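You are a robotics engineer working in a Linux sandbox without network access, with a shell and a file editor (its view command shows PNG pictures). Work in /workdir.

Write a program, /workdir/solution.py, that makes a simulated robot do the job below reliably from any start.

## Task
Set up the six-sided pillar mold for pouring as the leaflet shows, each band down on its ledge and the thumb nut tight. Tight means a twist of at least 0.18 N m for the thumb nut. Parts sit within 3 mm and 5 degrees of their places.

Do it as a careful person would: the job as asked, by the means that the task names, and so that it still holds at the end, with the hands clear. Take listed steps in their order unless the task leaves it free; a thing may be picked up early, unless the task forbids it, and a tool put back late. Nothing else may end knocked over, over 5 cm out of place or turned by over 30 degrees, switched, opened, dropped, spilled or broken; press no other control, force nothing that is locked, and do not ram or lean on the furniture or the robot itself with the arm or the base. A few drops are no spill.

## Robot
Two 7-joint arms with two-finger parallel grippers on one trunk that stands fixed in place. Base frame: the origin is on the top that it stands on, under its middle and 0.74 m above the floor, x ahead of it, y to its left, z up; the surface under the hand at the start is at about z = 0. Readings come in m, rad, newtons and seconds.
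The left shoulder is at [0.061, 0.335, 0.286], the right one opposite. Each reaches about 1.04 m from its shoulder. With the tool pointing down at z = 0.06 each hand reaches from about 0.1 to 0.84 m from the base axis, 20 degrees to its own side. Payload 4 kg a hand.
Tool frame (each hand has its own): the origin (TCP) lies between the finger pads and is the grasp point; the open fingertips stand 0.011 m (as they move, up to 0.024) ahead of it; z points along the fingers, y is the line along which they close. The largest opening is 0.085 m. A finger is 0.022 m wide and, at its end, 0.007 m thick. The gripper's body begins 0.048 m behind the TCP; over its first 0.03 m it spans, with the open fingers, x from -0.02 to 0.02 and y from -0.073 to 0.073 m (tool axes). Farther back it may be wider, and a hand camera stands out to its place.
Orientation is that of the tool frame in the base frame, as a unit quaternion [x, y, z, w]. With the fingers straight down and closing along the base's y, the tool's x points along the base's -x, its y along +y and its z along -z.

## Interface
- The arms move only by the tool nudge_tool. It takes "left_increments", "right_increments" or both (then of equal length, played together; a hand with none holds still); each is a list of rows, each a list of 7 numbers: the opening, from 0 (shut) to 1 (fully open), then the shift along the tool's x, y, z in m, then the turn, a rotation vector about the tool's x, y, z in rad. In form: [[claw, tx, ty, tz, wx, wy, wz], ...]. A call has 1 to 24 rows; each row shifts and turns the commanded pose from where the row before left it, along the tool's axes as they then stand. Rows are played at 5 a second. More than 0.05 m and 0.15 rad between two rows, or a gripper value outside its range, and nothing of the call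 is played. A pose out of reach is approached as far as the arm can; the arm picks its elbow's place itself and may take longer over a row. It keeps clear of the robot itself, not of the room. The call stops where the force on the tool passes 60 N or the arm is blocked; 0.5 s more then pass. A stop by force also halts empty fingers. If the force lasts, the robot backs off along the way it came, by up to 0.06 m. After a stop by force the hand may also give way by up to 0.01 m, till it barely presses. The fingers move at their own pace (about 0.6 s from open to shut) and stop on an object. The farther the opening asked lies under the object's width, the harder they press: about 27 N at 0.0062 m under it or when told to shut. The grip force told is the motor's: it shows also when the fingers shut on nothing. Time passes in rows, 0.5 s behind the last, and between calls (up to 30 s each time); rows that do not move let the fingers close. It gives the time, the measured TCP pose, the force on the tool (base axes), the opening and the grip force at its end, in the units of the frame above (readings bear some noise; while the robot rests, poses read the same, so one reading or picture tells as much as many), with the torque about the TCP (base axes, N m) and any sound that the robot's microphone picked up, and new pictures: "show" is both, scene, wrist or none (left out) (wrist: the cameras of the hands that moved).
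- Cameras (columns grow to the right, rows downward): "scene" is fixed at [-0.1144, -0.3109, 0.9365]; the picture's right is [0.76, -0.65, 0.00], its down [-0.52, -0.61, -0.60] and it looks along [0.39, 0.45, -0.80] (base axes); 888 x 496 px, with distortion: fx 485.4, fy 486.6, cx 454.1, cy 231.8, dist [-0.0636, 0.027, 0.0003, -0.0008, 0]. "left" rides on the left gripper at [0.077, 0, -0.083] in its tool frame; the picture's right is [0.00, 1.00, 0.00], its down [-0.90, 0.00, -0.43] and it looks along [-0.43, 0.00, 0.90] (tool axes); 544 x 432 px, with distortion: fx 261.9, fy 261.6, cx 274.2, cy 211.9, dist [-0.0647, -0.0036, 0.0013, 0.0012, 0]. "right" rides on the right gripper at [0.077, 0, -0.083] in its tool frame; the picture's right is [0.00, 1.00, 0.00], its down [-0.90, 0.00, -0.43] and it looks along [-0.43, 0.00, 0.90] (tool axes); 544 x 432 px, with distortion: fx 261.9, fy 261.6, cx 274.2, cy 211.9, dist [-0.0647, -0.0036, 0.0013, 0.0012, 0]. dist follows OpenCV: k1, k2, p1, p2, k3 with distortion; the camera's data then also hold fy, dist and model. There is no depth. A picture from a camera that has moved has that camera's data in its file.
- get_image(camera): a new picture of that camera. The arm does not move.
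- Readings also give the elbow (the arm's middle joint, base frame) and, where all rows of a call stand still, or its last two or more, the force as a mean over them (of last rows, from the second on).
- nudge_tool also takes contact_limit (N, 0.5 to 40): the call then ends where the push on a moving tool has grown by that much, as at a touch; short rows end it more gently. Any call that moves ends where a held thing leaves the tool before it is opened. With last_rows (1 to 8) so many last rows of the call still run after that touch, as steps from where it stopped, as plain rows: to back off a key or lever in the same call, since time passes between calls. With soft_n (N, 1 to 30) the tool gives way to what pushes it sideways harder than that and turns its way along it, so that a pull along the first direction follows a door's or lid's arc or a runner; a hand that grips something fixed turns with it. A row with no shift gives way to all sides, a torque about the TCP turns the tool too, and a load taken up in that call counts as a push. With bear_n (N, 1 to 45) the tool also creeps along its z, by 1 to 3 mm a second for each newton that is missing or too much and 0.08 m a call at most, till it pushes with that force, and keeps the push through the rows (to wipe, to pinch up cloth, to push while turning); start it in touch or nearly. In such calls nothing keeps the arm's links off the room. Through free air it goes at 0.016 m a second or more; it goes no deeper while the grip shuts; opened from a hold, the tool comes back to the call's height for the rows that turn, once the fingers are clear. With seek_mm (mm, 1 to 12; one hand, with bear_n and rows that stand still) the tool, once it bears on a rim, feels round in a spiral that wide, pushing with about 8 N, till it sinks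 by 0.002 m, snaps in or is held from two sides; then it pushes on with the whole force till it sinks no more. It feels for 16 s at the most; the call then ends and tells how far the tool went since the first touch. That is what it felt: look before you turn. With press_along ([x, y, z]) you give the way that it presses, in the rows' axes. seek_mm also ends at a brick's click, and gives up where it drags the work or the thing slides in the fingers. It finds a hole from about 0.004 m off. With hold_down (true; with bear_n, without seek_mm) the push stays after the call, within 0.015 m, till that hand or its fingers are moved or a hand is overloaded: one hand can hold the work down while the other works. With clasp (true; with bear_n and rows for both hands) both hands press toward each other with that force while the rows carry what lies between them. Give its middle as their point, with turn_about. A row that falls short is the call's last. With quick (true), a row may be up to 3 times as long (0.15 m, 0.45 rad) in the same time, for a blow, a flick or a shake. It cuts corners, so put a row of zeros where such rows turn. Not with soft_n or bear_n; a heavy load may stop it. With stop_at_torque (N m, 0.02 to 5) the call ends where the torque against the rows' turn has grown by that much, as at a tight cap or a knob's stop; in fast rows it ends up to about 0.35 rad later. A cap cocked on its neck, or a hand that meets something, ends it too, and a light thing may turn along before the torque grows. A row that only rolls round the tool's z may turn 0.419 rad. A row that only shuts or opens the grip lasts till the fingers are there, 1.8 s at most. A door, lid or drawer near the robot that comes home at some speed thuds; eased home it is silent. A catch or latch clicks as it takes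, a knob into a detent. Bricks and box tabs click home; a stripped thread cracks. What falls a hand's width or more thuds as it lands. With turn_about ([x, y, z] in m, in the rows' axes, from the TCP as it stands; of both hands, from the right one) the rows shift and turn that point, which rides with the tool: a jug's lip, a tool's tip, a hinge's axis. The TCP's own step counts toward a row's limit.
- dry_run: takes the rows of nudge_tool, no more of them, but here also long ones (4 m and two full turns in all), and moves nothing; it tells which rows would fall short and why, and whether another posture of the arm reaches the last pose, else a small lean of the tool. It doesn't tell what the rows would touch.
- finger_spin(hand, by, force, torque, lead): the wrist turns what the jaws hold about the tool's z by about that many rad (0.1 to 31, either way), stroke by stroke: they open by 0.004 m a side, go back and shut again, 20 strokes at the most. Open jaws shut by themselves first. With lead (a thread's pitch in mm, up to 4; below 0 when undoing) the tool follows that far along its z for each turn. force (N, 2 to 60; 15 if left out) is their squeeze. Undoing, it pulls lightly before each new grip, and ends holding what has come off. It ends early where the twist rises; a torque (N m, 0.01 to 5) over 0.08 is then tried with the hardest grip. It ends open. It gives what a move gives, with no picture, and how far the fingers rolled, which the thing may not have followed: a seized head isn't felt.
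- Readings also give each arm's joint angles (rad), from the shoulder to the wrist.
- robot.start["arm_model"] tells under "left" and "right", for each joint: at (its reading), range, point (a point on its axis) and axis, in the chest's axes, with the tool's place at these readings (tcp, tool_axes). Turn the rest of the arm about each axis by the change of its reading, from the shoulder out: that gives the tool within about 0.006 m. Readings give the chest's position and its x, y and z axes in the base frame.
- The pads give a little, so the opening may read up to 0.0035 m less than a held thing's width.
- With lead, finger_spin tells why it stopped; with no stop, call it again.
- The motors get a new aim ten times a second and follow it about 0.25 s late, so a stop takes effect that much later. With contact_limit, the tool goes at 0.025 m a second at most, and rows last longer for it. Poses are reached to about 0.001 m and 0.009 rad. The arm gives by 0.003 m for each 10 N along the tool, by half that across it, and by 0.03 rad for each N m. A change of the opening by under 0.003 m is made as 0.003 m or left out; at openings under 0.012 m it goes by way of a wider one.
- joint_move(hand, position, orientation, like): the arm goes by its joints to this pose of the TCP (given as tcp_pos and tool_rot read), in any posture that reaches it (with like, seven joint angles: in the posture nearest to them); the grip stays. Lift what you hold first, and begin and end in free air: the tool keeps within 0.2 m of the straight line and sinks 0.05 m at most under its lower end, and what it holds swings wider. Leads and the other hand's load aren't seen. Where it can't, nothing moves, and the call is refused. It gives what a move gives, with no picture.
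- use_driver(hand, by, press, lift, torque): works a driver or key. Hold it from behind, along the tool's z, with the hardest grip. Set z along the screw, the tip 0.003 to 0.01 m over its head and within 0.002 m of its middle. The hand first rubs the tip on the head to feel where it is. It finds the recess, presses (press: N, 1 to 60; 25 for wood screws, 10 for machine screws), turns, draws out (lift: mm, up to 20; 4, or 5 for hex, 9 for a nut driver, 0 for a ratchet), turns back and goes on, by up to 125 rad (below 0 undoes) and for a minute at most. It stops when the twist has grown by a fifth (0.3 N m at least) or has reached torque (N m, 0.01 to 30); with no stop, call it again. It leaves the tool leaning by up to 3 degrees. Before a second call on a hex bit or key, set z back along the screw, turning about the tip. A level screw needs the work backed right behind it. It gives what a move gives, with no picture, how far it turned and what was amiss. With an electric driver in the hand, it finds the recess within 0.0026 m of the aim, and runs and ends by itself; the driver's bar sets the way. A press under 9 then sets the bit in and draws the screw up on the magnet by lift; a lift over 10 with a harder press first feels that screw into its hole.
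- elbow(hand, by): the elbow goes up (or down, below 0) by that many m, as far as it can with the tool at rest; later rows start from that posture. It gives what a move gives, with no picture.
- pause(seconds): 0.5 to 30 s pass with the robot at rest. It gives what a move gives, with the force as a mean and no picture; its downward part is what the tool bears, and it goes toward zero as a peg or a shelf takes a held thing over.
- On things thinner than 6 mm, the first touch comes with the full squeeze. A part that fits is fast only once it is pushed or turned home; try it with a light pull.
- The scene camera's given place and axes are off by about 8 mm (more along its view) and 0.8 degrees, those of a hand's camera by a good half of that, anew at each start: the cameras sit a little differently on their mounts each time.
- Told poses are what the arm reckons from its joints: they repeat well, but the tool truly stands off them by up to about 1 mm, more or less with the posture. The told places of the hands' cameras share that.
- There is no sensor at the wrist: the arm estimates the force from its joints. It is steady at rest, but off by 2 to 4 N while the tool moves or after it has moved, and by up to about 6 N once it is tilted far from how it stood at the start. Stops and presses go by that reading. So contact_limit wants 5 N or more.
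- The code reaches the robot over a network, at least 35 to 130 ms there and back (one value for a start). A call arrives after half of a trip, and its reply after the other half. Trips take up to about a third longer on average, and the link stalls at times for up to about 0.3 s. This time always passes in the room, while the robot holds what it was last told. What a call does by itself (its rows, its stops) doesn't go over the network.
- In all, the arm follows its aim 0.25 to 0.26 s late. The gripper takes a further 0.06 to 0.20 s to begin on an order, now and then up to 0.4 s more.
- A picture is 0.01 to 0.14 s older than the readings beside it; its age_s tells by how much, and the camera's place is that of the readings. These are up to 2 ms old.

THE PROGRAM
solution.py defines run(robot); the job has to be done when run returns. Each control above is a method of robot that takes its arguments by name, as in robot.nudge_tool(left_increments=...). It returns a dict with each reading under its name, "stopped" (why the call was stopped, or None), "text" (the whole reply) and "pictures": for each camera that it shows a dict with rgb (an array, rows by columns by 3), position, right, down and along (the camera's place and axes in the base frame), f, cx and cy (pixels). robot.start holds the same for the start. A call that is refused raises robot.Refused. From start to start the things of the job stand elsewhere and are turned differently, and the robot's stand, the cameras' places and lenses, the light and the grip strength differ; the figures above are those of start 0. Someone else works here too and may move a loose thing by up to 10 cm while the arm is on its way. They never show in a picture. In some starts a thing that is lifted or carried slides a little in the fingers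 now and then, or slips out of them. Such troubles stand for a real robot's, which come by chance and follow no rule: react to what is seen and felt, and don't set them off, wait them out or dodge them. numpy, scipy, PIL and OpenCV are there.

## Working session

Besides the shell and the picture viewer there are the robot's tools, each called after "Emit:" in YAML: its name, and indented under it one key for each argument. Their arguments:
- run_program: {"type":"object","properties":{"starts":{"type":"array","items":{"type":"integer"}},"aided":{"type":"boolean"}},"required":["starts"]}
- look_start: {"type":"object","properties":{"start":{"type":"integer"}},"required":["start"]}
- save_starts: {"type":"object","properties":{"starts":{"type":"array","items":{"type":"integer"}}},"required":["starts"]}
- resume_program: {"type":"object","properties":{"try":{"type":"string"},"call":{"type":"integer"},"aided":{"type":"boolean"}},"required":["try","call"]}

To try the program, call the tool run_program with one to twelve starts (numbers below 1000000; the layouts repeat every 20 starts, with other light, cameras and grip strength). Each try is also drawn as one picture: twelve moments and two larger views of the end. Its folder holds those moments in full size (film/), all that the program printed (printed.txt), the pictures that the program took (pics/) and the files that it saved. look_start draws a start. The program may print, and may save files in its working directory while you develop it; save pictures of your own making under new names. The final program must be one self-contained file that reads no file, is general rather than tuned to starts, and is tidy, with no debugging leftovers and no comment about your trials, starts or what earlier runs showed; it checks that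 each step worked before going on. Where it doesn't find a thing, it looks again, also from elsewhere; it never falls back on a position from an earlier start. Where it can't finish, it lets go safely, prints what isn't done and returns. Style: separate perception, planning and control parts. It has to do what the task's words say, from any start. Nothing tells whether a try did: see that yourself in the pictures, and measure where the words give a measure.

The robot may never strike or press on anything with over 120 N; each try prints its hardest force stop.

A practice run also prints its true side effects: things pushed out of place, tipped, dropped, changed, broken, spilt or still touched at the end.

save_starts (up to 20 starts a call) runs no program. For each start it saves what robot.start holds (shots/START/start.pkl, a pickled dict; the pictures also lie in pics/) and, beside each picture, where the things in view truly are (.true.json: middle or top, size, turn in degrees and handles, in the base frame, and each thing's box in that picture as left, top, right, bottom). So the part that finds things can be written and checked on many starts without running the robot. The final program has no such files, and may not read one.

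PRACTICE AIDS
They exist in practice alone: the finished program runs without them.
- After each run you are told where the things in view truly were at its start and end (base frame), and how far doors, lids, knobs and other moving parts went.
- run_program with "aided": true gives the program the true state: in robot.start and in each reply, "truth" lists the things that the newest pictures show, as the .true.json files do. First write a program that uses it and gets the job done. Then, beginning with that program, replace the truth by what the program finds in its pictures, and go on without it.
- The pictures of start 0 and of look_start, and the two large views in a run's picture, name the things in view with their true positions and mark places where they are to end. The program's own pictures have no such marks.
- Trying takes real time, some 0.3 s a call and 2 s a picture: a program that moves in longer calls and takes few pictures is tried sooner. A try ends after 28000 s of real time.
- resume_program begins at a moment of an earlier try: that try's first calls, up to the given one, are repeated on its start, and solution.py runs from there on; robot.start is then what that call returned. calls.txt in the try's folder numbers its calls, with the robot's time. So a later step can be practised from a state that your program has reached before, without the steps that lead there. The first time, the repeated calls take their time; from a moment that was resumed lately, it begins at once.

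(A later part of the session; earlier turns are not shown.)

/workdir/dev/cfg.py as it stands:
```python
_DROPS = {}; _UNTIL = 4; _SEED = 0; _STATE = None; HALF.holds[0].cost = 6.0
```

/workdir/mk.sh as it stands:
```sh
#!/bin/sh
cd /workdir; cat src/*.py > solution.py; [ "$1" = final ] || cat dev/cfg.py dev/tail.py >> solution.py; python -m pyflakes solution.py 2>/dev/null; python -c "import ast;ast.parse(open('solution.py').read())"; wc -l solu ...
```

Emit:
run_program:
  starts: [254,245,247,258,252,255,243,259]
  aided: true

```text
start 254: the program ran to its end; ended at 525 s after 298 calls; force stops 0; side effects: none; picture: runs/055_start254/film.png
truly, at the start (base frame, m): mold foot middle [0.208, 0.196, 0.015], turned -92.0 degrees; wick pin middle [0.379, 0.214, 0.064], turned -118.0 degrees; mold seal middle [0.292, 0.487, 0.012], turned 95.0 degrees; mold half middle [0.425, 0.051, 0.055], turned -178.0 degrees; mold half middle [0.403, 0.329, 0.055], turned 1.0 degrees; wide band middle [0.3, 0.062, 0.008], turned -138.0 degrees; narrow band middle [0.223, -0.212, 0.008], turned -168.0 degrees; centering cap middle [0.365, -0.114, 0.008], turned -54.0 degrees; thumb nut middle [0.44, -0.209, 0.01], turned 9.0 degrees; leaflet middle [0.608, 0.221, 0.133], turned -96.0 degrees
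truly, at the end (base frame, m): mold foot middle [0.208, 0.196, 0.015], turned -92.0 degrees; wick pin middle [0.208, 0.196, 0.078], turned 148.0 degrees; mold half middle [0.214, 0.183, 0.075], turned -152.0 degrees; mold half middle [0.201, 0.208, 0.075], turned 28.0 degrees; wide band middle [0.208, 0.196, 0.05], turned -92.0 degrees; narrow band middle [0.223, -0.212, 0.008], turned -168.0 degrees; centering cap middle [0.365, -0.114, 0.008], turned -54.0 degrees; thumb nut middle [0.44, -0.209, 0.01], turned 9.0 degrees
Traceback (most recent call last):
  File "solution.py", line 2486, in run
    try: job.run()
         ~~~~~~~^^
  File "solution.py", line 1988, in run
    self.build()
    ~~~~~~~~~~^^
  File "solution.py", line 2003, in build
    self.next_move(ORDER[step])
    ~~~~~~~~~~~~~~^^^^^^^^^^^^^
  File "solution.py", line 2457, in _b
    if len(self.scene.built) > _UNTIL: raise KeyError('end of test')
                                       ^^^^^^^^^^^^^^^^^^^^^^^^^^^^^
KeyError: 'end of test'

start 245: the program ran to its end; ended at 831 s after 393 calls; force stops 0; side effects: none; picture: runs/055_start245/film.png
truly, at the start (base frame, m): mold foot middle [0.176, -0.157, 0.015], turned 30.0 degrees; wick pin middle [0.453, -0.04, 0.064], turned 71.0 degrees; mold seal middle [0.343, 0.035, 0.012], turned -110.0 degrees; mold half middle [0.438, -0.186, 0.055], turned -19.0 degrees; mold half middle [0.285, 0.133, 0.055], turned -31.0 degrees; wide band middle [0.675, 0.06, 0.008], turned 132.0 degrees; narrow band middle [0.558, 0.03, 0.008], turned -21.0 degrees; centering cap middle [0.558, -0.123, 0.008], turned 50.0 degrees; thumb nut middle [0.784, -0.09, 0.01], turned 16.0 degrees; leaflet middle [0.535, 0.276, 0.133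], turned 0.0 degrees
truly, at the end (base frame, m): mold foot middle [0.176, -0.157, 0.015], turned 30.0 degrees; wick pin middle [0.176, -0.157, 0.078], turned 150.0 degrees; mold seal middle [0.176, -0.157, 0.029], turned 149.0 degrees; mold half middle [0.183, -0.145, 0.075], turned -31.0 degrees; mold half middle [0.169, -0.169, 0.075], turned 149.0 degrees; wide band middle [0.176, -0.157, 0.05], turned 29.0 degrees; narrow band middle [0.558, 0.03, 0.008], turned -21.0 degrees; centering cap middle [0.558, -0.123, 0.008], turned 50.0 degrees; thumb nut middle [0.784, -0.09, 0.01], turned 16.0 degrees; pillar candle middle [0.33, 0.79, 0.211], turned 114.0 degrees; fall candle middle [0.292, 0.585, 0.084], turned 9.0 degrees; fall candle middle [0.434, 0.587, 0.084], turned -6.0 degrees; pillar candle middle [0.44, 0.79, 0.196], turned -50.0 degrees; fall candle middle [0.15, 0.588, 0.084], turned -8.0 degrees; fall candle middle [0.576, 0.585, 0.084], turned 0.0 degrees; pillar candle middle [0.55, 0.79, 0.181], turned -130.0 degrees
#151 Setback: the left hand was stopped: stopped in row 12 (left hand): the held thing left the tool; the commanded pose is now the measured one.
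#152 Setback: the mold half is not in the hand.
#266 Setback: the left hand was stopped: stopped in row 10 (left hand): the held thing left the tool; the commanded pose is now the measured one.
#267 Setback: the mold half is not in the hand.
Traceback (most recent call last):
  File "solution.py", line 2486, in run
    try: job.run()
         ~~~~~~~^^
  File "solution.py", line 1988, in run
    self.build()
    ~~~~~~~~~~^^
  File "solution.py", line 2003, in build
    self.next_move(ORDER[step])
    ~~~~~~~~~~~~~~^^^^^^^^^^^^^
  File "solution.py", line 2457, in _b
    if len(self.scene.built) > _UNTIL: raise KeyError('end of test')
                                       ^^^^^^^^^^^^^^^^^^^^^^^^^^^^^
KeyError: 'end of test'

start 247: the program ran to its end; ended at 460 s after 251 calls; force stops 0; side effects: none; picture: runs/055_start247/film.png
truly, at the start (base frame, m): mold foot middle [0.199, 0.222, 0.015], turned -172.0 degrees; wick pin middle [0.292, 0.341, 0.064], turned -88.0 degrees; mold seal middle [0.275, 0.485, 0.012], turned -97.0 degrees; mold half middle [0.385, 0.275, 0.055], turned 105.0 degrees; mold half middle [0.463, 0.332, 0.055], turned -43.0 degrees; wide band middle [0.26, 0.03, 0.008], turned 172.0 degrees; narrow band middle [0.185, -0.059, 0.008], turned -170.0 degrees; centering cap middle [0.391, 0.171, 0.008], turned -157.0 degrees; thumb nut middle [0.384, -0.11, 0.01], turned -136.0 degrees; leaflet middle [0.573, 0.059, 0.133], turned -92.0 degrees; fall candle middle [0.888, 0.45, 0.084], turned -98.0 degrees
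truly, at the end (base frame, m): mold foot middle [0.199, 0.222, 0.015], turned -172.0 degrees; wick pin middle [0.199, 0.222, 0.078], turned -51.0 degrees; mold half middle [0.188, 0.213, 0.075], turned 128.0 degrees; mold half middle [0.21, 0.23, 0.075], turned -52.0 degrees; wide band middle [0.199, 0.221, 0.05], turned -171.0 degrees; narrow band middle [0.185, -0.059, 0.008], turned -170.0 degrees; centering cap middle [0.391, 0.171, 0.008], turned -157.0 degrees; thumb nut middle [0.384, -0.11, 0.01], turned -136.0 degrees
Traceback (most recent call last):
  File "solution.py", line 2486, in run
    try: job.run()
         ~~~~~~~^^
  File "solution.py", line 1988, in run
    self.build()
    ~~~~~~~~~~^^
  File "solution.py", line 2003, in build
    self.next_move(ORDER[step])
    ~~~~~~~~~~~~~~^^^^^^^^^^^^^
  File "solution.py", line 2457, in _b
    if len(self.scene.built) > _UNTIL: raise KeyError('end of test')
                                       ^^^^^^^^^^^^^^^^^^^^^^^^^^^^^
KeyError: 'end of test'

start 258: the program ran to its end; ended at 453 s after 256 calls; force stops 0; side effects: none; picture: runs/055_start258/film.png
truly, at the start (base frame, m): mold foot middle [0.267, -0.016, 0.015], turned 4.0 degrees; wick pin middle [0.031, 0.139, 0.064], turned 160.0 degrees; mold seal middle [0.201, 0.321, 0.012], turned 10.0 degrees; mold half middle [0.317, 0.301, 0.055], turned 1.0 degrees; mold half middle [0.212, 0.186, 0.055], turned -59.0 degrees; wide band middle [0.206, -0.268, 0.008], turned 154.0 degrees; narrow band middle [0.396, -0.147, 0.008], turned 61.0 degrees; centering cap middle [0.307, 0.212, 0.008], turned 38.0 degrees; thumb nut middle [0.139, -0.031, 0.01], turned 172.0 degrees; leaflet middle [0.504, 0.184, 0.133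], turned -94.0 degrees; fall candle middle [0.835, 0.258, 0.084], turned -81.0 degrees; fall candle middle [0.838, 0.4, 0.084], turned -98.0 degrees; fall candle middle [0.837, 0.116, 0.084], turned -96.0 degrees; fall candle middle [0.835, -0.026, 0.084], turned -90.0 degrees; fall candle middle [0.835, -0.168, 0.084], turned -83.0 degrees
truly, at the end (base frame, m): mold foot middle [0.267, -0.016, 0.015], turned 4.0 degrees; wick pin middle [0.267, -0.016, 0.078], turned -58.0 degrees; mold half middle [0.254, -0.01, 0.075], turned 64.0 degrees; mold half middle [0.28, -0.022, 0.075], turned -116.0 degrees; wide band middle [0.267, -0.016, 0.05], turned -176.0 degrees; narrow band middle [0.396, -0.147, 0.008], turned 61.0 degrees; centering cap middle [0.307, 0.212, 0.008], turned 38.0 degrees; thumb nut middle [0.139, -0.031, 0.01], turned 172.0 degrees
#216 Setback: the wide band does not show between the fingers.
Traceback (most recent call last):
  File "solution.py", line 2486, in run
    try: job.run()
         ~~~~~~~^^
  File "solution.py", line 1988, in run
    self.build()
    ~~~~~~~~~~^^
  File "solution.py", line 2003, in build
    self.next_move(ORDER[step])
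    ~~~~~~~~~~~~~~^^^^^^^^^^^^^
  File "solution.py", line 2457, in _b
    if len(self.scene.built) > _UNTIL: raise KeyError('end of test')
                                       ^^^^^^^^^^^^^^^^^^^^^^^^^^^^^
KeyError: 'end of test'

start 252: the program ran to its end; ended at 464 s after 254 calls; force stops 0; side effects: none; picture: runs/055_start252/film.png
truly, at the start (base frame, m): mold foot middle [0.315, 0.08, 0.015], turned 166.0 degrees; wick pin middle [0.138, 0.248, 0.064], turned -85.0 degrees; mold seal middle [0.392, 0.248, 0.012], turned -110.0 degrees; mold half middle [0.459, 0.07, 0.055], turned 115.0 degrees; mold half middle [0.307, 0.378, 0.055], turned -51.0 degrees; wide band middle [0.264, 0.281, 0.008], turned -13.0 degrees; narrow band middle [0.262, -0.183, 0.008], turned 153.0 degrees; centering cap middle [0.463, -0.156, 0.008], turned -105.0 degrees; thumb nut middle [0.295, -0.311, 0.01], turned 149.0 degrees; leaflet middle [0.617, 0.099, 0.133], turned -89.0 degrees
truly, at the end (base frame, m): mold foot middle [0.315, 0.08, 0.015], turned 166.0 degrees; wick pin middle [0.315, 0.08, 0.078], turned -74.0 degrees; mold seal middle [0.315, 0.08, 0.029], turned 106.0 degrees; mold half middle [0.305, 0.09, 0.075], turned 46.0 degrees; mold half middle [0.325, 0.07, 0.075], turned -134.0 degrees; wide band middle [0.315, 0.08, 0.05], turned 46.0 degrees; narrow band middle [0.262, -0.183, 0.008], turned 153.0 degrees; centering cap middle [0.463, -0.156, 0.008], turned -105.0 degrees; thumb nut middle [0.295, -0.311, 0.01], turned 149.0 degrees
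Traceback (most recent call last):
  File "solution.py", line 2486, in run
    try: job.run()
         ~~~~~~~^^
  File "solution.py", line 1988, in run
    self.build()
    ~~~~~~~~~~^^
  File "solution.py", line 2003, in build
    self.next_move(ORDER[step])
    ~~~~~~~~~~~~~~^^^^^^^^^^^^^
  File "solution.py", line 2457, in _b
    if len(self.scene.built) > _UNTIL: raise KeyError('end of test')
                                       ^^^^^^^^^^^^^^^^^^^^^^^^^^^^^
KeyError: 'end of test'

start 255: the program ran to its end; ended at 466 s after 263 calls; force stops 0; side effects: none; picture: runs/055_start255/film.png
truly, at the start (base frame, m): mold foot middle [0.317, 0.018, 0.015], turned -15.0 degrees; wick pin middle [0.376, 0.332, 0.064], turned -119.0 degrees; mold seal middle [0.316, 0.144, 0.012], turned 15.0 degrees; mold half middle [0.159, 0.05, 0.055], turned 71.0 degrees; mold half middle [0.241, 0.26, 0.055], turned 155.0 degrees; wide band middle [0.156, -0.127, 0.008], turned -26.0 degrees; narrow band middle [0.322, -0.293, 0.008], turned -159.0 degrees; centering cap middle [0.539, -0.23, 0.008], turned 118.0 degrees; thumb nut middle [0.345, -0.208, 0.01], turned 130.0 degrees; leaflet middle [0.527, 0.058, 0.133], turned -86.0 degrees
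truly, at the end (base frame, m): mold foot middle [0.317, 0.018, 0.015], turned -15.0 degrees; wick pin middle [0.317, 0.017, 0.078], turned -136.0 degrees; mold half middle [0.307, 0.028, 0.075], turned 45.0 degrees; mold half middle [0.327, 0.007, 0.075], turned -135.0 degrees; wide band middle [0.317, 0.017, 0.05], turned -15.0 degrees; narrow band middle [0.322, -0.293, 0.008], turned -159.0 degrees; centering cap middle [0.539, -0.23, 0.008], turned 118.0 degrees; thumb nut middle [0.345, -0.208, 0.01], turned 130.0 degrees
Traceback (most recent call last):
  File "solution.py", line 2486, in run
    try: job.run()
         ~~~~~~~^^
  File "solution.py", line 1988, in run
    self.build()
    ~~~~~~~~~~^^
  File "solution.py", line 2003, in build
    self.next_move(ORDER[step])
    ~~~~~~~~~~~~~~^^^^^^^^^^^^^
  File "solution.py", line 2457, in _b
    if len(self.scene.built) > _UNTIL: raise KeyError('end of test')
                                       ^^^^^^^^^^^^^^^^^^^^^^^^^^^^^
KeyError: 'end of test'

start 243: the program ran to its end; ended at 500 s after 282 calls; force stops 0; side effects: none; picture: runs/055_start243/film.png
truly, at the start (base frame, m): mold foot middle [0.394, -0.104, 0.015], turned 76.0 degrees; wick pin middle [0.185, -0.013, 0.064], turned 44.0 degrees; mold seal middle [0.403, 0.112, 0.012], turned -1.0 degrees; mold half middle [0.395, 0.035, 0.055], turned 127.0 degrees; mold half middle [0.217, 0.1, 0.055], turned -159.0 degrees; wide band middle [0.27, -0.354, 0.008], turned -8.0 degrees; narrow band middle [0.299, -0.247, 0.008], turned 98.0 degrees; centering cap middle [0.179, -0.208, 0.008], turned 161.0 degrees; thumb nut middle [0.267, -0.172, 0.01], turned -167.0 degrees; leaflet middle [0.605, -0.046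, 0.133], turned -88.0 degrees; fall candle middle [0.927, -0.41, 0.084], turned -86.0 degrees; fall candle middle [0.935, -0.268, 0.084], turned -83.0 degrees
truly, at the end (base frame, m): mold foot middle [0.394, -0.104, 0.015], turned 76.0 degrees; wick pin middle [0.394, -0.105, 0.078], turned 76.0 degrees; mold half middle [0.404, -0.094, 0.075], turned -44.0 degrees; mold half middle [0.384, -0.115, 0.075], turned 136.0 degrees; wide band middle [0.395, -0.105, 0.05], turned 16.0 degrees; narrow band middle [0.299, -0.247, 0.008], turned 98.0 degrees; centering cap middle [0.179, -0.208, 0.008], turned 161.0 degrees; thumb nut middle [0.267, -0.172, 0.01], turned -167.0 degrees
Traceback (most recent call last):
  File "solution.py", line 2486, in run
    try: job.run()
         ~~~~~~~^^
  File "solution.py", line 1988, in run
    self.build()
    ~~~~~~~~~~^^
  File "solution.py", line 2003, in build
    self.next_move(ORDER[step])
    ~~~~~~~~~~~~~~^^^^^^^^^^^^^
  File "solution.py", line 2457, in _b
    if len(self.scene.built) > _UNTIL: raise KeyError('end of test')
                                       ^^^^^^^^^^^^^^^^^^^^^^^^^^^^^
KeyError: 'end of test'

start 259: the program ran to its end; ended at 477 s after 262 calls; force stops 0; side effects: none; picture: runs/055_start259/film.png
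truly, at the start (base frame, m): mold foot middle [0.376, -0.031, 0.015], turned 71.0 degrees; wick pin middle [0.162, -0.216, 0.064], turned -99.0 degrees; mold seal middle [0.541, 0.02, 0.012], turned -71.0 degrees; mold half middle [0.123, -0.02, 0.055], turned -165.0 degrees; mold half middle [0.093, 0.071, 0.055], turned 109.0 degrees; wide band middle [0.511, -0.225, 0.008], turned -36.0 degrees; narrow band middle [0.635, -0.134, 0.008], turned -15.0 degrees; centering cap middle [0.635, -0.235, 0.008], turned 166.0 degrees; thumb nut middle [0.737, 0.043, 0.01], turned 104.0 degrees; leaflet middle [0.393, 0.214, 0.133], turned 5.0 degrees
truly, at the end (base frame, m): mold foot middle [0.376, -0.031, 0.015], turned 71.0 degrees; wick pin middle [0.376, -0.031, 0.078], turned -169.0 degrees; mold half middle [0.363, -0.027, 0.075], turned 72.0 degrees; mold half middle [0.39, -0.036, 0.075], turned -108.0 degrees; wide band middle [0.376, -0.031, 0.05], turned 72.0 degrees; narrow band middle [0.635, -0.134, 0.008], turned -15.0 degrees; centering cap middle [0.635, -0.235, 0.008], turned 166.0 degrees; thumb nut middle [0.737, 0.043, 0.01], turned 104.0 degrees; fall candle middle [0.334, 0.587, 0.084], turned -6.0 degrees; pillar candle middle [0.34, 0.79, 0.196], turned -50.0 degrees; pillar candle middle [0.23, 0.79, 0.211], turned 114.0 degrees; fall candle middle [0.476, 0.585, 0.084], turned 0.0 degrees; pillar candle middle [0.45, 0.79, 0.181], turned -130.0 degrees; fall candle middle [0.192, 0.585, 0.084], turned 9.0 degrees; display riser middle [0.405, 0.79, 0.088], turned 0.0 degrees; fall candle middle [0.618, 0.585, 0.084], turned 7.0 degrees
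Traceback (most recent call last):
  File "solution.py", line 2486, in run
    try: job.run()
         ~~~~~~~^^
  File "solution.py", line 1988, in run
    self.build()
    ~~~~~~~~~~^^
  File "solution.py", line 2003, in build
    self.next_move(ORDER[step])
    ~~~~~~~~~~~~~~^^^^^^^^^^^^^
  File "solution.py", line 2457, in _b
    if len(self.scene.built) > _UNTIL: raise KeyError('end of test')
                                       ^^^^^^^^^^^^^^^^^^^^^^^^^^^^^
KeyError: 'end of test'
```

```bash
cd /workdir; for d in runs/055*; do echo "== $d"; grep -E "grasp.*half|> #[0-9]+ mold half|set down" $d/log.txt | sed 's/array//g' | cut -c1-130; grep "load mold half" $d/log.txt | awk '{printf "%s ", $7}'; echo; done
```

```text
== runs/055_start243
   #150 grasp ('right', 'mold half', ([0.019, 0.011, 0.101]), True, 0.004, ([142.,   0.,  -0.]), ([0.197, 0.096, 0.118]))
> #192 mold half: [-0.1 -0.3  1. ] mm [-0.1  0.   0.1]
   #192 grasp ('left', 'mold half', ([-0.019,  0.011,  0.101]), True, 0.004, ([8., 0., 0.]), ([0.409, 0.021, 0.118]))
> #232 mold half: [ 0.4 -0.2  0.7] mm [ 0.2 -0.1 -0.1]
0.38 0.46 0.59 0.44 0.45 0.38 
== runs/055_start245
   #135 grasp ('left', 'mold half', ([0.019, 0.011, 0.101]), True, 0.004, ([-92.,   0.,   0.]), ([0.3  , 0.12 , 0.118]))
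   #173 grasp ('left', 'mold half', ([-0.019,  0.011,  0.101]), True, 0.004, ([-139.,    0.,    0.]), ([ 0.419, -0.183,  0.118]))
> #212 mold half: [ 0.3 -0.6  0.8] mm [ 0.  -0.2  0.2]
   #212 grasp ('left', 'mold half', ([0.   , 0.003, 0.095]), False, 0.004, ([-111.,  -24.,   -0.]), ([0.397, 0.132, 0.034]))
   #238 set down [ 0.337 -0.007  0.055] 0 [30. 68. -0.]
   #248 grasp ('left', 'mold half', ([0.019, 0.011, 0.101]), True, 0.004, ([-120.,    0.,   -0.]), ([0.329, 0.011, 0.118]))
   #287 grasp ('left', 'mold half', ([0.   , 0.003, 0.095]), False, 0.004, ([-99., -24.,   0.]), ([0.298, 0.126, 0.034]))
   #312 set down [ 0.337 -0.007  0.055] 0 [30. 68. -1.]
   #322 grasp ('left', 'mold half', ([-0.019,  0.011,  0.101]), True, 0.004, ([ 0.,  0., -0.]), ([ 0.35 , -0.022,  0.118]))
> #356 mold half: [-0.5  0.   0.8] mm [ 0.1  0.2 -0.1]
0.43 0.41 0.46 0.55 0.63 0.48 0.62 0.68 0.50 0.43 0.48 0.46 
== runs/055_start247
   #148 grasp ('right', 'mold half', ([-0.019,  0.011,  0.101]), True, 0.004, ([-15.,   0.,   0.]), ([0.394, 0.258, 0.118]))
> #179 mold half: [-0.1 -1.   0.7] mm [-0.  -0.1  0.5]
   #179 grasp ('left', 'mold half', ([0.019, 0.011, 0.101]), True, 0.004, ([78.,  0., -0.]), ([0.475, 0.318, 0.118]))
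> #216 mold half: [0.  0.1 1.1] mm [0.  0.2 0. ]
0.46 0.45 0.53 0.55 0.61 0.52 
== runs/055_start252
   #146 grasp ('left', 'mold half', ([-0.019,  0.011,  0.101]), True, 0.004, ([-6.,  0., -0.]), ([0.471, 0.054, 0.118]))
> #182 mold half: [-0.1 -0.2  1.3] mm [-0.2 -0.1 -0.5]
   #182 grasp ('left', 'mold half', ([0.019, 0.011, 0.101]), True, 0.004, ([68.,  0., -0.]), ([0.317, 0.362, 0.118]))
> #219 mold half: [-0.2  0.3  1.4] mm [ 0.   0.1 -0.3]
0.50 0.56 0.65 0.72 0.69 0.64 
== runs/055_start254
   #151 grasp ('right', 'mold half', ([0.019, 0.011, 0.101]), True, 0.004, ([121.,   0.,  -0.]), ([0.405, 0.053, 0.118]))
> #189 mold half: [ 0.4 -0.4 -0.1] mm [-0.2 -0.   0.5]
   #189 grasp ('left', 'mold half', ([0.019, 0.011, 0.101]), True, 0.004, ([-59.,   0.,   0.]), ([0.423, 0.327, 0.118]))
   #217 set down [ 0.217 -0.053  0.055] 0 [-1. -0. -0.]
   #228 grasp ('right', 'mold half', ([0.019, 0.011, 0.101]), True, 0.004, ([-1.,  0., -0.]), ([ 0.232, -0.036,  0.118]))
> #267 mold half: [ 0.3 -0.1  0.1] mm [ 0.2 -0.  -0.1]
0.47 0.45 0.56 0.51 0.56 0.51 0.48 0.38 
== runs/055_start255
   #150 grasp ('right', 'mold half', ([-0.019,  0.011,  0.101]), True, 0.004, ([131.,   0.,  -0.]), ([0.155, 0.031, 0.118]))
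> #183 mold half: [0.5 0.5 0.7] mm [ 0.   0.  -0.2]
   #183 grasp ('right', 'mold half', ([-0.019,  0.011,  0.101]), True, 0.004, ([35.,  0., -0.]), ([0.26 , 0.255, 0.118]))
> #214 mold half: [-0.5 -0.3  0.6] mm [ 0.1  0.  -0.5]
0.72 0.68 0.69 0.49 0.53 0.49 
== runs/055_start258
   #143 grasp ('right', 'mold half', ([0.019, 0.011, 0.101]), True, 0.004, ([61.,  0., -0.]), ([0.219, 0.169, 0.118]))
> #175 mold half: [-0.3 -0.1  0.7] mm [-0.  -0.  -0.6]
   #175 grasp ('left', 'mold half', ([0.019, 0.011, 0.101]), True, 0.004, ([-59.,   0.,   0.]), ([0.337, 0.298, 0.118]))
> #211 mold half: [ 0.3 -0.3  0.5] mm [-0.1  0.   0.2]
0.73 0.73 0.66 0.35 0.44 0.45 
== runs/055_start259
   #144 grasp ('right', 'mold half', ([-0.019,  0.011,  0.101]), True, 0.004, ([75.,  0., -0.]), ([ 0.138, -0.012,  0.118]))
> #182 mold half: [-0.1 -0.9  1.1] mm [-0.1 -0.1  0.1]
   #182 grasp ('left', 'mold half', ([0.019, 0.011, 0.101]), True, 0.004, ([49.,  0.,  0.]), ([0.087, 0.09 , 0.118]))
> #223 mold half: [0.3 0.1 1.4] mm [ 0.  -0.2  0.5]
0.49 0.42 0.53 0.40 0.47 0.53 
```

```bash
cd /workdir; echo '_DROPS = {0: 0.25, 1: 0.25, 2: 0.1, 3: 0.1, 4: 0.25, 5: 0.25, 6: 0.3, 7: 0.3}; _LATE = {0: 0.15, 1: 0.15, 2: 0.5, 3: 0.7, 4: 0.2, 5: 0.2, 6: 0.3, 7: 0.3}; _UNTIL = 9; _SEED = 0; _STATE = None' > dev/cfg.py; ./mk.sh
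```

```text
2514 solution.py
```

Emit:
run_program:
  starts: [260,262,264,266,268,270,273,276]
  aided: true

```text
start 260: the program ran to its end; ended at 1217 s after 552 calls; force stops 0; side effects: none; picture: runs/056_start260/film.png
truly, at the start (base frame, m): mold foot middle [0.355, 0.058, 0.015], turned -83.0 degrees; wick pin middle [0.26, 0.389, 0.064], turned -117.0 degrees; mold seal middle [0.364, 0.416, 0.012], turned -113.0 degrees; mold half middle [0.145, 0.212, 0.055], turned -168.0 degrees; mold half middle [0.332, 0.236, 0.055], turned 65.0 degrees; wide band middle [0.161, 0.138, 0.008], turned 0.0 degrees; narrow band middle [0.239, -0.21, 0.008], turned -7.0 degrees; centering cap middle [0.37, -0.274, 0.008], turned -147.0 degrees; thumb nut middle [0.191, 0.053, 0.01], turned -136.0 degrees; leaflet middle [0.591, 0.079, 0.133], turned -99.0 degrees
truly, at the end (base frame, m): mold foot middle [0.355, 0.057, 0.015], turned -84.0 degrees; wick pin middle [0.355, 0.057, 0.078], turned 153.0 degrees; mold half middle [0.349, 0.045, 0.075], turned 155.0 degrees; mold half middle [0.361, 0.07, 0.075], turned -25.0 degrees; wide band middle [0.355, 0.057, 0.05], turned -84.0 degrees; narrow band middle [0.355, 0.057, 0.104], turned 95.0 degrees; centering cap middle [0.356, 0.057, 0.127], turned -145.0 degrees; thumb nut middle [0.355, 0.057, 0.145], turned 135.0 degrees
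#230 Test drop wide band 3 14 [0.162 0.138 0.213]
#230 Setback: test drop.
#231 Setback: the wide band is not in the hand.
#273 Test drop late wide band 1 [0.355 0.055 0.165]
#277 Setback: the wide band is held up over the mold.
#279 Setback: the wide band is not in the hand.
#349 Test drop centering cap 5 24 [ 0.368 -0.234  0.213]
#349 Setback: test drop.
#350 Setback: the centering cap is not in the hand.
#525 Twist on the nut: 0.04 N m.
#544 Twist on the nut: 0.53 N m.
#552 The mold is set up.

start 262: the program ran to its end; ended at 2256 s after 797 calls; force stops 0; side effects: none; picture: runs/056_start262/film.png
truly, at the start (base frame, m): mold foot middle [0.393, 0.024, 0.015], turned -71.0 degrees; wick pin middle [0.404, 0.206, 0.064], turned 93.0 degrees; mold seal middle [0.313, 0.289, 0.012], turned -161.0 degrees; mold half middle [0.262, 0.11, 0.055], turned 84.0 degrees; mold half middle [0.334, 0.446, 0.055], turned 71.0 degrees; wide band middle [0.246, -0.013, 0.008], turned 2.0 degrees; narrow band middle [0.111, -0.028, 0.008], turned -36.0 degrees; centering cap middle [0.474, -0.166, 0.008], turned 177.0 degrees; thumb nut middle [0.151, 0.102, 0.01], turned 83.0 degrees; leaflet middle [0.613, 0.158, 0.133], turned -93.0 degrees
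truly, at the end (base frame, m): mold foot middle [0.393, 0.024, 0.015], turned -71.0 degrees; wick pin middle [0.393, 0.024, 0.078], turned 167.0 degrees; mold seal middle [0.394, 0.024, 0.029], turned 168.0 degrees; mold half middle [0.383, 0.033, 0.075], turned 49.0 degrees; mold half middle [0.506, -0.032, 0.02], turned 17.0 degrees; wide band middle [0.246, -0.013, 0.008], turned 2.0 degrees; narrow band middle [0.111, -0.028, 0.008], turned -36.0 degrees; centering cap middle [0.474, -0.166, 0.008], turned 177.0 degrees; thumb nut middle [0.151, 0.102, 0.01], turned 83.0 degrees
#167 Test drop late mold half 1 [0.375 0.018 0.205]
#172 Setback: the mold half is not in the hand.
#269 Setback: the mold half is not in the hand.
#304 Setback: the mold half is not in the hand.
#344 Setback: the left hand was stopped: stopped in row 24 (left hand): the held thing left the tool; the commanded pose is now the measured one.
#345 Setback: the mold half is not in the hand.
#389 Setback: the mold half met something above the table.
#397 Setback: the mold half is not in the hand.
#534 Setback: the mold half is not between the fingers as it should be.
#570 Setback: the mold half is not between the fingers as it should be.
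#603 Setback: the mold half is not between the fingers as it should be.
#639 Setback: the mold half is not between the fingers as it should be.
#677 Setback: the mold half is not between the fingers as it should be.
#716 Setback: the mold half is not between the fingers as it should be.
#753 Setback: the mold half is not between the fingers as it should be.
#796 Giving up: the mold half could not be built in.
#797 Not done: mold half, wide band, narrow band, centering cap, thumb nut

start 264: the program ran to its end; ended at 1178 s after 561 calls; force stops 0; side effects: none; picture: runs/056_start264/film.png
truly, at the start (base frame, m): mold foot middle [0.373, 0.02, 0.015], turned 83.0 degrees; wick pin middle [0.155, 0.057, 0.064], turned 76.0 degrees; mold seal middle [0.39, -0.172, 0.012], turned -148.0 degrees; mold half middle [0.163, -0.162, 0.055], turned -125.0 degrees; mold half middle [0.252, -0.077, 0.055], turned 69.0 degrees; wide band middle [0.637, -0.081, 0.008], turned 116.0 degrees; narrow band middle [0.679, -0.205, 0.008], turned -32.0 degrees; centering cap middle [0.629, 0.085, 0.008], turned -73.0 degrees; thumb nut middle [0.723, 0.079, 0.01], turned -23.0 degrees; leaflet middle [0.468, 0.246, 0.133], turned -1.0 degrees
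truly, at the end (base frame, m): mold foot middle [0.373, 0.02, 0.015], turned 83.0 degrees; wick pin middle [0.373, 0.02, 0.078], turned 21.0 degrees; mold half middle [0.388, 0.018, 0.075], turned -97.0 degrees; mold half middle [0.359, 0.022, 0.075], turned 83.0 degrees; wide band middle [0.373, 0.02, 0.05], turned -157.0 degrees; narrow band middle [0.373, 0.02, 0.104], turned 23.0 degrees; centering cap middle [0.374, 0.02, 0.127], turned -157.0 degrees; thumb nut middle [0.373, 0.02, 0.145], turned 83.0 degrees; fall candle middle [0.292, 0.585, 0.084], turned 9.0 degrees; fall candle middle [0.434, 0.587, 0.084], turned -6.0 degrees; fall candle middle [0.576, 0.585, 0.084], turned 0.0 degrees; pillar candle middle [0.55, 0.79, 0.181], turned -130.0 degrees; display riser middle [0.505, 0.79, 0.088], turned 0.0 degrees; leaflet middle [0.468, 0.246, 0.133], turned -1.0 degrees
#67 Setback: the right hand was stopped: stopped in row 4 (right hand): the held thing left the tool; the commanded pose is now the measured one.
#69 Setback: the wick pin is not in the hand.
#237 Test drop late mold half 1 [0.391 0.018 0.212]
#243 Setback: the mold half is not in the hand.
#384 Test drop narrow band 19 23 [0.373 0.02  0.213]
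#384 Setback: test drop.
#385 Setback: the narrow band is not in the hand.
#425 Setback: the narrow band is not in the hand.
#553 Twist on the nut: 0.30 N m.
#561 The mold is set up.

start 266: the program ran to its end; ended at 1539 s after 644 calls; force stops 0; side effects: none; picture: runs/056_start266/film.png
truly, at the start (base frame, m): mold foot middle [0.548, -0.172, 0.015], turned -54.0 degrees; wick pin middle [0.346, -0.17, 0.064], turned 143.0 degrees; mold seal middle [0.376, 0.087, 0.012], turned -176.0 degrees; mold half middle [0.264, 0.015, 0.055], turned -33.0 degrees; mold half middle [0.273, 0.097, 0.055], turned 173.0 degrees; wide band middle [0.541, 0.081, 0.008], turned -167.0 degrees; narrow band middle [0.687, -0.01, 0.008], turned -118.0 degrees; centering cap middle [0.373, 0.003, 0.008], turned 108.0 degrees; thumb nut middle [0.687, -0.172, 0.01], turned 132.0 degrees; leaflet middle [0.495, 0.265, 0.133], turned -1.0 degrees
truly, at the end (base frame, m): mold foot middle [0.548, -0.172, 0.015], turned -54.0 degrees; wick pin middle [0.548, -0.172, 0.078], turned -56.0 degrees; mold seal middle [0.548, -0.172, 0.029], turned 65.0 degrees; mold half middle [0.549, -0.186, 0.075], turned -175.0 degrees; mold half middle [0.547, -0.158, 0.075], turned 5.0 degrees; wide band middle [0.548, -0.172, 0.05], turned 125.0 degrees; narrow band middle [0.548, -0.172, 0.104], turned -55.0 degrees; centering cap middle [0.548, -0.172, 0.127], turned 5.0 degrees; thumb nut middle [0.548, -0.172, 0.145], turned 108.0 degrees; pillar candle middle [0.33, 0.79, 0.211], turned 114.0 degrees; fall candle middle [0.292, 0.585, 0.084], turned 9.0 degrees; fall candle middle [0.434, 0.587, 0.084], turned -6.0 degrees; pillar candle middle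 [0.44, 0.79, 0.196], turned -50.0 degrees; fall candle middle [0.15, 0.588, 0.084], turned -8.0 degrees; fall candle middle [0.576, 0.585, 0.084], turned 0.0 degrees; pillar candle middle [0.55, 0.79, 0.181], turned -130.0 degrees
#73 Test drop wick pin 11 21 [ 0.475 -0.171  0.219]
#73 Setback: test drop.
#75 Setback: the wick pin is not in the hand.
#119 Test drop late wick pin 2 [ 0.548 -0.172  0.101]
#212 Test drop mold half 16 18 [ 0.531 -0.184  0.211]
#212 Setback: test drop.
#213 Setback: the mold half is not in the hand.
#330 Setback: the right hand was stopped: stopped in row 6 (right hand): the held thing left the tool; the commanded pose is now the measured one.
#331 Setback: the mold half is not in the hand.
#370 Setback: the right hand was stopped: stopped in row 1 (right hand): the held thing left the tool; the commanded pose is now the measured one.
#378 Setback: the mold half is not in the hand.
#515 Setback: the right hand was stopped: stopped in row 6 (right hand): the held thing left the tool; the commanded pose is now the measured one.
#516 Setback: the narrow band is not in the hand.
#584 Setback: the right hand was stopped: stopped in row 21 (right hand): the held thing left the tool; the commanded pose is now the measured one.
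#586 Setback: the centering cap is not in the hand.
#616 Test drop thumb nut 9 11 [ 0.549 -0.173  0.166]
#616 Setback: test drop.
#617 Setback: the thumb nut is not in the hand.
#637 Twist on the nut: 0.38 N m.
#644 The mold is set up.

start 268: the program ran to its end; ended at 1366 s after 665 calls; force stops 0; side effects: none; picture: runs/056_start268/film.png
truly, at the start (base frame, m): mold foot middle [0.244, -0.095, 0.015], turned 86.0 degrees; wick pin middle [0.065, 0.139, 0.064], turned -151.0 degrees; mold seal middle [0.108, 0.036, 0.012], turned 154.0 degrees; mold half middle [0.338, 0.053, 0.055], turned -164.0 degrees; mold half middle [0.249, 0.062, 0.055], turned 107.0 degrees; wide band middle [0.179, -0.37, 0.008], turned -143.0 degrees; narrow band middle [0.184, -0.258, 0.008], turned 175.0 degrees; centering cap middle [0.301, -0.387, 0.008], turned -50.0 degrees; thumb nut middle [0.087, -0.052, 0.01], turned 93.0 degrees; leaflet middle [0.5, -0.099, 0.133], turned -91.0 degrees; fall candle middle [0.835, 0.108, 0.084], turned -81.0 degrees; fall candle middle [0.837, -0.034, 0.084], turned -96.0 degrees; fall candle middle [0.838, 0.25, 0.084], turned -98.0 degrees; fall candle middle [0.826, -0.46, 0.084], turned -86.0 degrees
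truly, at the end (base frame, m): mold foot middle [0.245, -0.095, 0.015], turned 86.0 degrees; mold half middle [0.236, -0.106, 0.075], turned 144.0 degrees; mold half middle [0.253, -0.083, 0.075], turned -36.0 degrees; wide band middle [0.245, -0.095, 0.05], turned -36.0 degrees; narrow band middle [0.244, -0.094, 0.104], turned 145.0 degrees; centering cap middle [0.244, -0.095, 0.127], turned -36.0 degrees; thumb nut middle [0.244, -0.095, 0.145], turned -51.0 degrees
#105 Test drop seal 8 12 [ 0.219 -0.062  0.168]
#105 Setback: test drop.
#106 Setback: the seal is not in the hand.
#242 Test drop late seal 2 [ 0.244 -0.095  0.161]
#401 Test drop late mold half 2 [ 0.233 -0.11   0.103]
#411 Setback: the mold half is not in the hand.
#494 Test drop narrow band 2 12 [ 0.214 -0.258  0.178]
#494 Setback: test drop.
#495 Setback: the narrow band is not in the hand.
#576 Test drop late centering cap 1 [ 0.244 -0.094  0.163]
#579 Setback: the centering cap is not in the hand.
#657 Twist on the nut: 0.34 N m.
#665 The mold is set up.

start 270: the program ran to its end; ended at 985 s after 468 calls; force stops 0; side effects: none; picture: runs/056_start270/film.png
truly, at the start (base frame, m): mold foot middle [0.19, -0.077, 0.015], turned -85.0 degrees; wick pin middle [0.436, 0.091, 0.064], turned 94.0 degrees; mold seal middle [0.181, 0.15, 0.012], turned 29.0 degrees; mold half middle [0.322, 0.216, 0.055], turned -110.0 degrees; wide band middle [0.343, -0.415, 0.008], turned 113.0 degrees; narrow band middle [0.404, -0.233, 0.008], turned 44.0 degrees; centering cap middle [0.423, -0.069, 0.008], turned 110.0 degrees; thumb nut middle [0.305, 0.059, 0.01], turned -69.0 degrees; leaflet middle [0.607, -0.003, 0.133], turned -94.0 degrees
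truly, at the end (base frame, m): mold foot middle [0.19, -0.077, 0.015], turned -85.0 degrees; wick pin middle [0.19, -0.077, 0.078], turned 92.0 degrees; mold half middle [0.196, -0.064, 0.075], turned -26.0 degrees; mold half middle [0.184, -0.09, 0.075], turned 154.0 degrees; wide band middle [0.19, -0.077, 0.05], turned 34.0 degrees; narrow band middle [0.19, -0.077, 0.104], turned 154.0 degrees; centering cap middle [0.19, -0.077, 0.127], turned 34.0 degrees; thumb nut middle [0.19, -0.077, 0.145], turned -66.0 degrees
#179 Test drop late mold half 2 [ 0.199 -0.061  0.103]
#187 Setback: the mold half is not in the hand.
#202 Setback: the mold half does not stay in its place.
#407 Test drop late centering cap 1 [ 0.189 -0.078  0.163]
#413 Setback: the centering cap is not in the hand.
#460 Twist on the nut: 0.37 N m.
#468 The mold is set up.

start 273: the program ran to its end; ended at 1304 s after 563 calls; force stops 0; side effects: none; picture: runs/056_start273/film.png
truly, at the start (base frame, m): mold foot middle [0.345, -0.025, 0.015], turned -13.0 degrees; wick pin middle [0.366, 0.098, 0.064], turned -164.0 degrees; mold seal middle [0.255, 0.104, 0.012], turned -140.0 degrees; mold half middle [0.19, 0.003, 0.055], turned 49.0 degrees; mold half middle [0.378, 0.349, 0.055], turned 124.0 degrees; wide band middle [0.187, -0.182, 0.008], turned 82.0 degrees; narrow band middle [0.412, -0.314, 0.008], turned -99.0 degrees; centering cap middle [0.318, -0.172, 0.008], turned -87.0 degrees; thumb nut middle [0.457, -0.221, 0.01], turned -8.0 degrees; leaflet middle [0.592, 0.042, 0.133], turned -88.0 degrees
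truly, at the end (base frame, m): mold foot middle [0.345, -0.025, 0.015], turned -13.0 degrees; wick pin middle [0.345, -0.025, 0.078], turned 165.0 degrees; mold half middle [0.355, -0.035, 0.075], turned -134.0 degrees; mold half middle [0.335, -0.015, 0.075], turned 46.0 degrees; wide band middle [0.345, -0.024, 0.05], turned 106.0 degrees; narrow band middle [0.345, -0.025, 0.104], turned -74.0 degrees; centering cap middle [0.345, -0.025, 0.127], turned -14.0 degrees; thumb nut middle [0.345, -0.025, 0.145], turned 60.0 degrees
#107 Test drop seal 13 15 [ 0.346 -0.025  0.168]
#107 Setback: test drop.
#108 Setback: the seal is not in the hand.
#152 Test drop late seal 2 [ 0.345 -0.025  0.161]
#209 Test drop mold half 1 12 [0.189 0.001 0.179]
#209 Setback: test drop.
#211 Setback: the mold half is not in the hand.
#294 Setback: the right hand did not get to its place.
#303 Setback: the right hand was stopped: stopped in row 7 (right hand): the held thing left the tool; the commanded pose is now the measured one.
#305 Setback: the mold half is not in the hand.
#431 Test drop late wide band 2 [ 0.345 -0.025  0.146]
#435 Setback: the left hand did not get to its place.
#437 Setback: the wide band is not in the hand.
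#556 Twist on the nut: 0.51 N m.
#563 The mold is set up.

start 276: the program ran to its end; ended at 2329 s after 1063 calls; force stops 0; side effects: none; picture: runs/056_start276/film.png
truly, at the start (base frame, m): mold foot middle [0.349, 0.003, 0.015], turned -89.0 degrees; wick pin middle [0.389, 0.187, 0.064], turned -72.0 degrees; mold half middle [0.262, 0.185, 0.055], turned -36.0 degrees; mold half middle [0.357, 0.337, 0.055], turned -92.0 degrees; wide band middle [0.175, -0.144, 0.008], turned -31.0 degrees; narrow band middle [0.138, -0.023, 0.008], turned -134.0 degrees; centering cap middle [0.278, -0.193, 0.008], turned 9.0 degrees; thumb nut middle [0.308, -0.34, 0.01], turned -154.0 degrees; leaflet middle [0.566, -0.082, 0.133], turned -97.0 degrees
truly, at the end (base frame, m): mold foot middle [0.349, 0.003, 0.015], turned -89.0 degrees; wick pin middle [0.349, 0.003, 0.078], turned 91.0 degrees; mold seal middle [0.349, 0.003, 0.029], turned -29.0 degrees; mold half middle [0.341, 0.015, 0.075], turned 31.0 degrees; mold half middle [0.356, -0.009, 0.075], turned -149.0 degrees; wide band middle [0.349, 0.003, 0.05], turned 91.0 degrees; narrow band middle [0.349, 0.003, 0.104], turned 151.0 degrees; centering cap middle [0.349, 0.004, 0.127], turned 151.0 degrees; thumb nut middle [0.347, -0.012, 0.145], turned -115.0 degrees
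#72 Test drop wick pin 5 18 [0.377 0.138 0.218]
#72 Setback: test drop.
#74 Setback: the wick pin is not in the hand.
#250 Test drop mold half 24 31 [0.327 0.015 0.26 ]
#250 Setback: test drop.
#251 Setback: the mold half is not in the hand.
#288 Setback: the mold half is not in the hand.
#365 Setback: the left hand was stopped: stopped in row 19 (left hand): the held thing left the tool; the commanded pose is now the measured one.
#366 Setback: the mold half is not in the hand.
#456 Test drop late mold half 2 [0.359 0.021 0.104]
#469 Setback: the mold half does not show on the mold.
#640 Test drop wide band 7 16 [ 0.252 -0.078  0.213]
#640 Setback: test drop.
#641 Setback: the wide band is not in the hand.
#795 Test drop late narrow band 1 [0.349 0.003 0.165]
#798 Setback: the narrow band is not in the hand.
#895 Test drop thumb nut 10 13 [0.348 0.003 0.191]
#895 Setback: test drop.
#896 Setback: the thumb nut is not in the hand.
#1062 Giving up: the thumb nut could not be built in.
#1063 Not done: thumb nut
```

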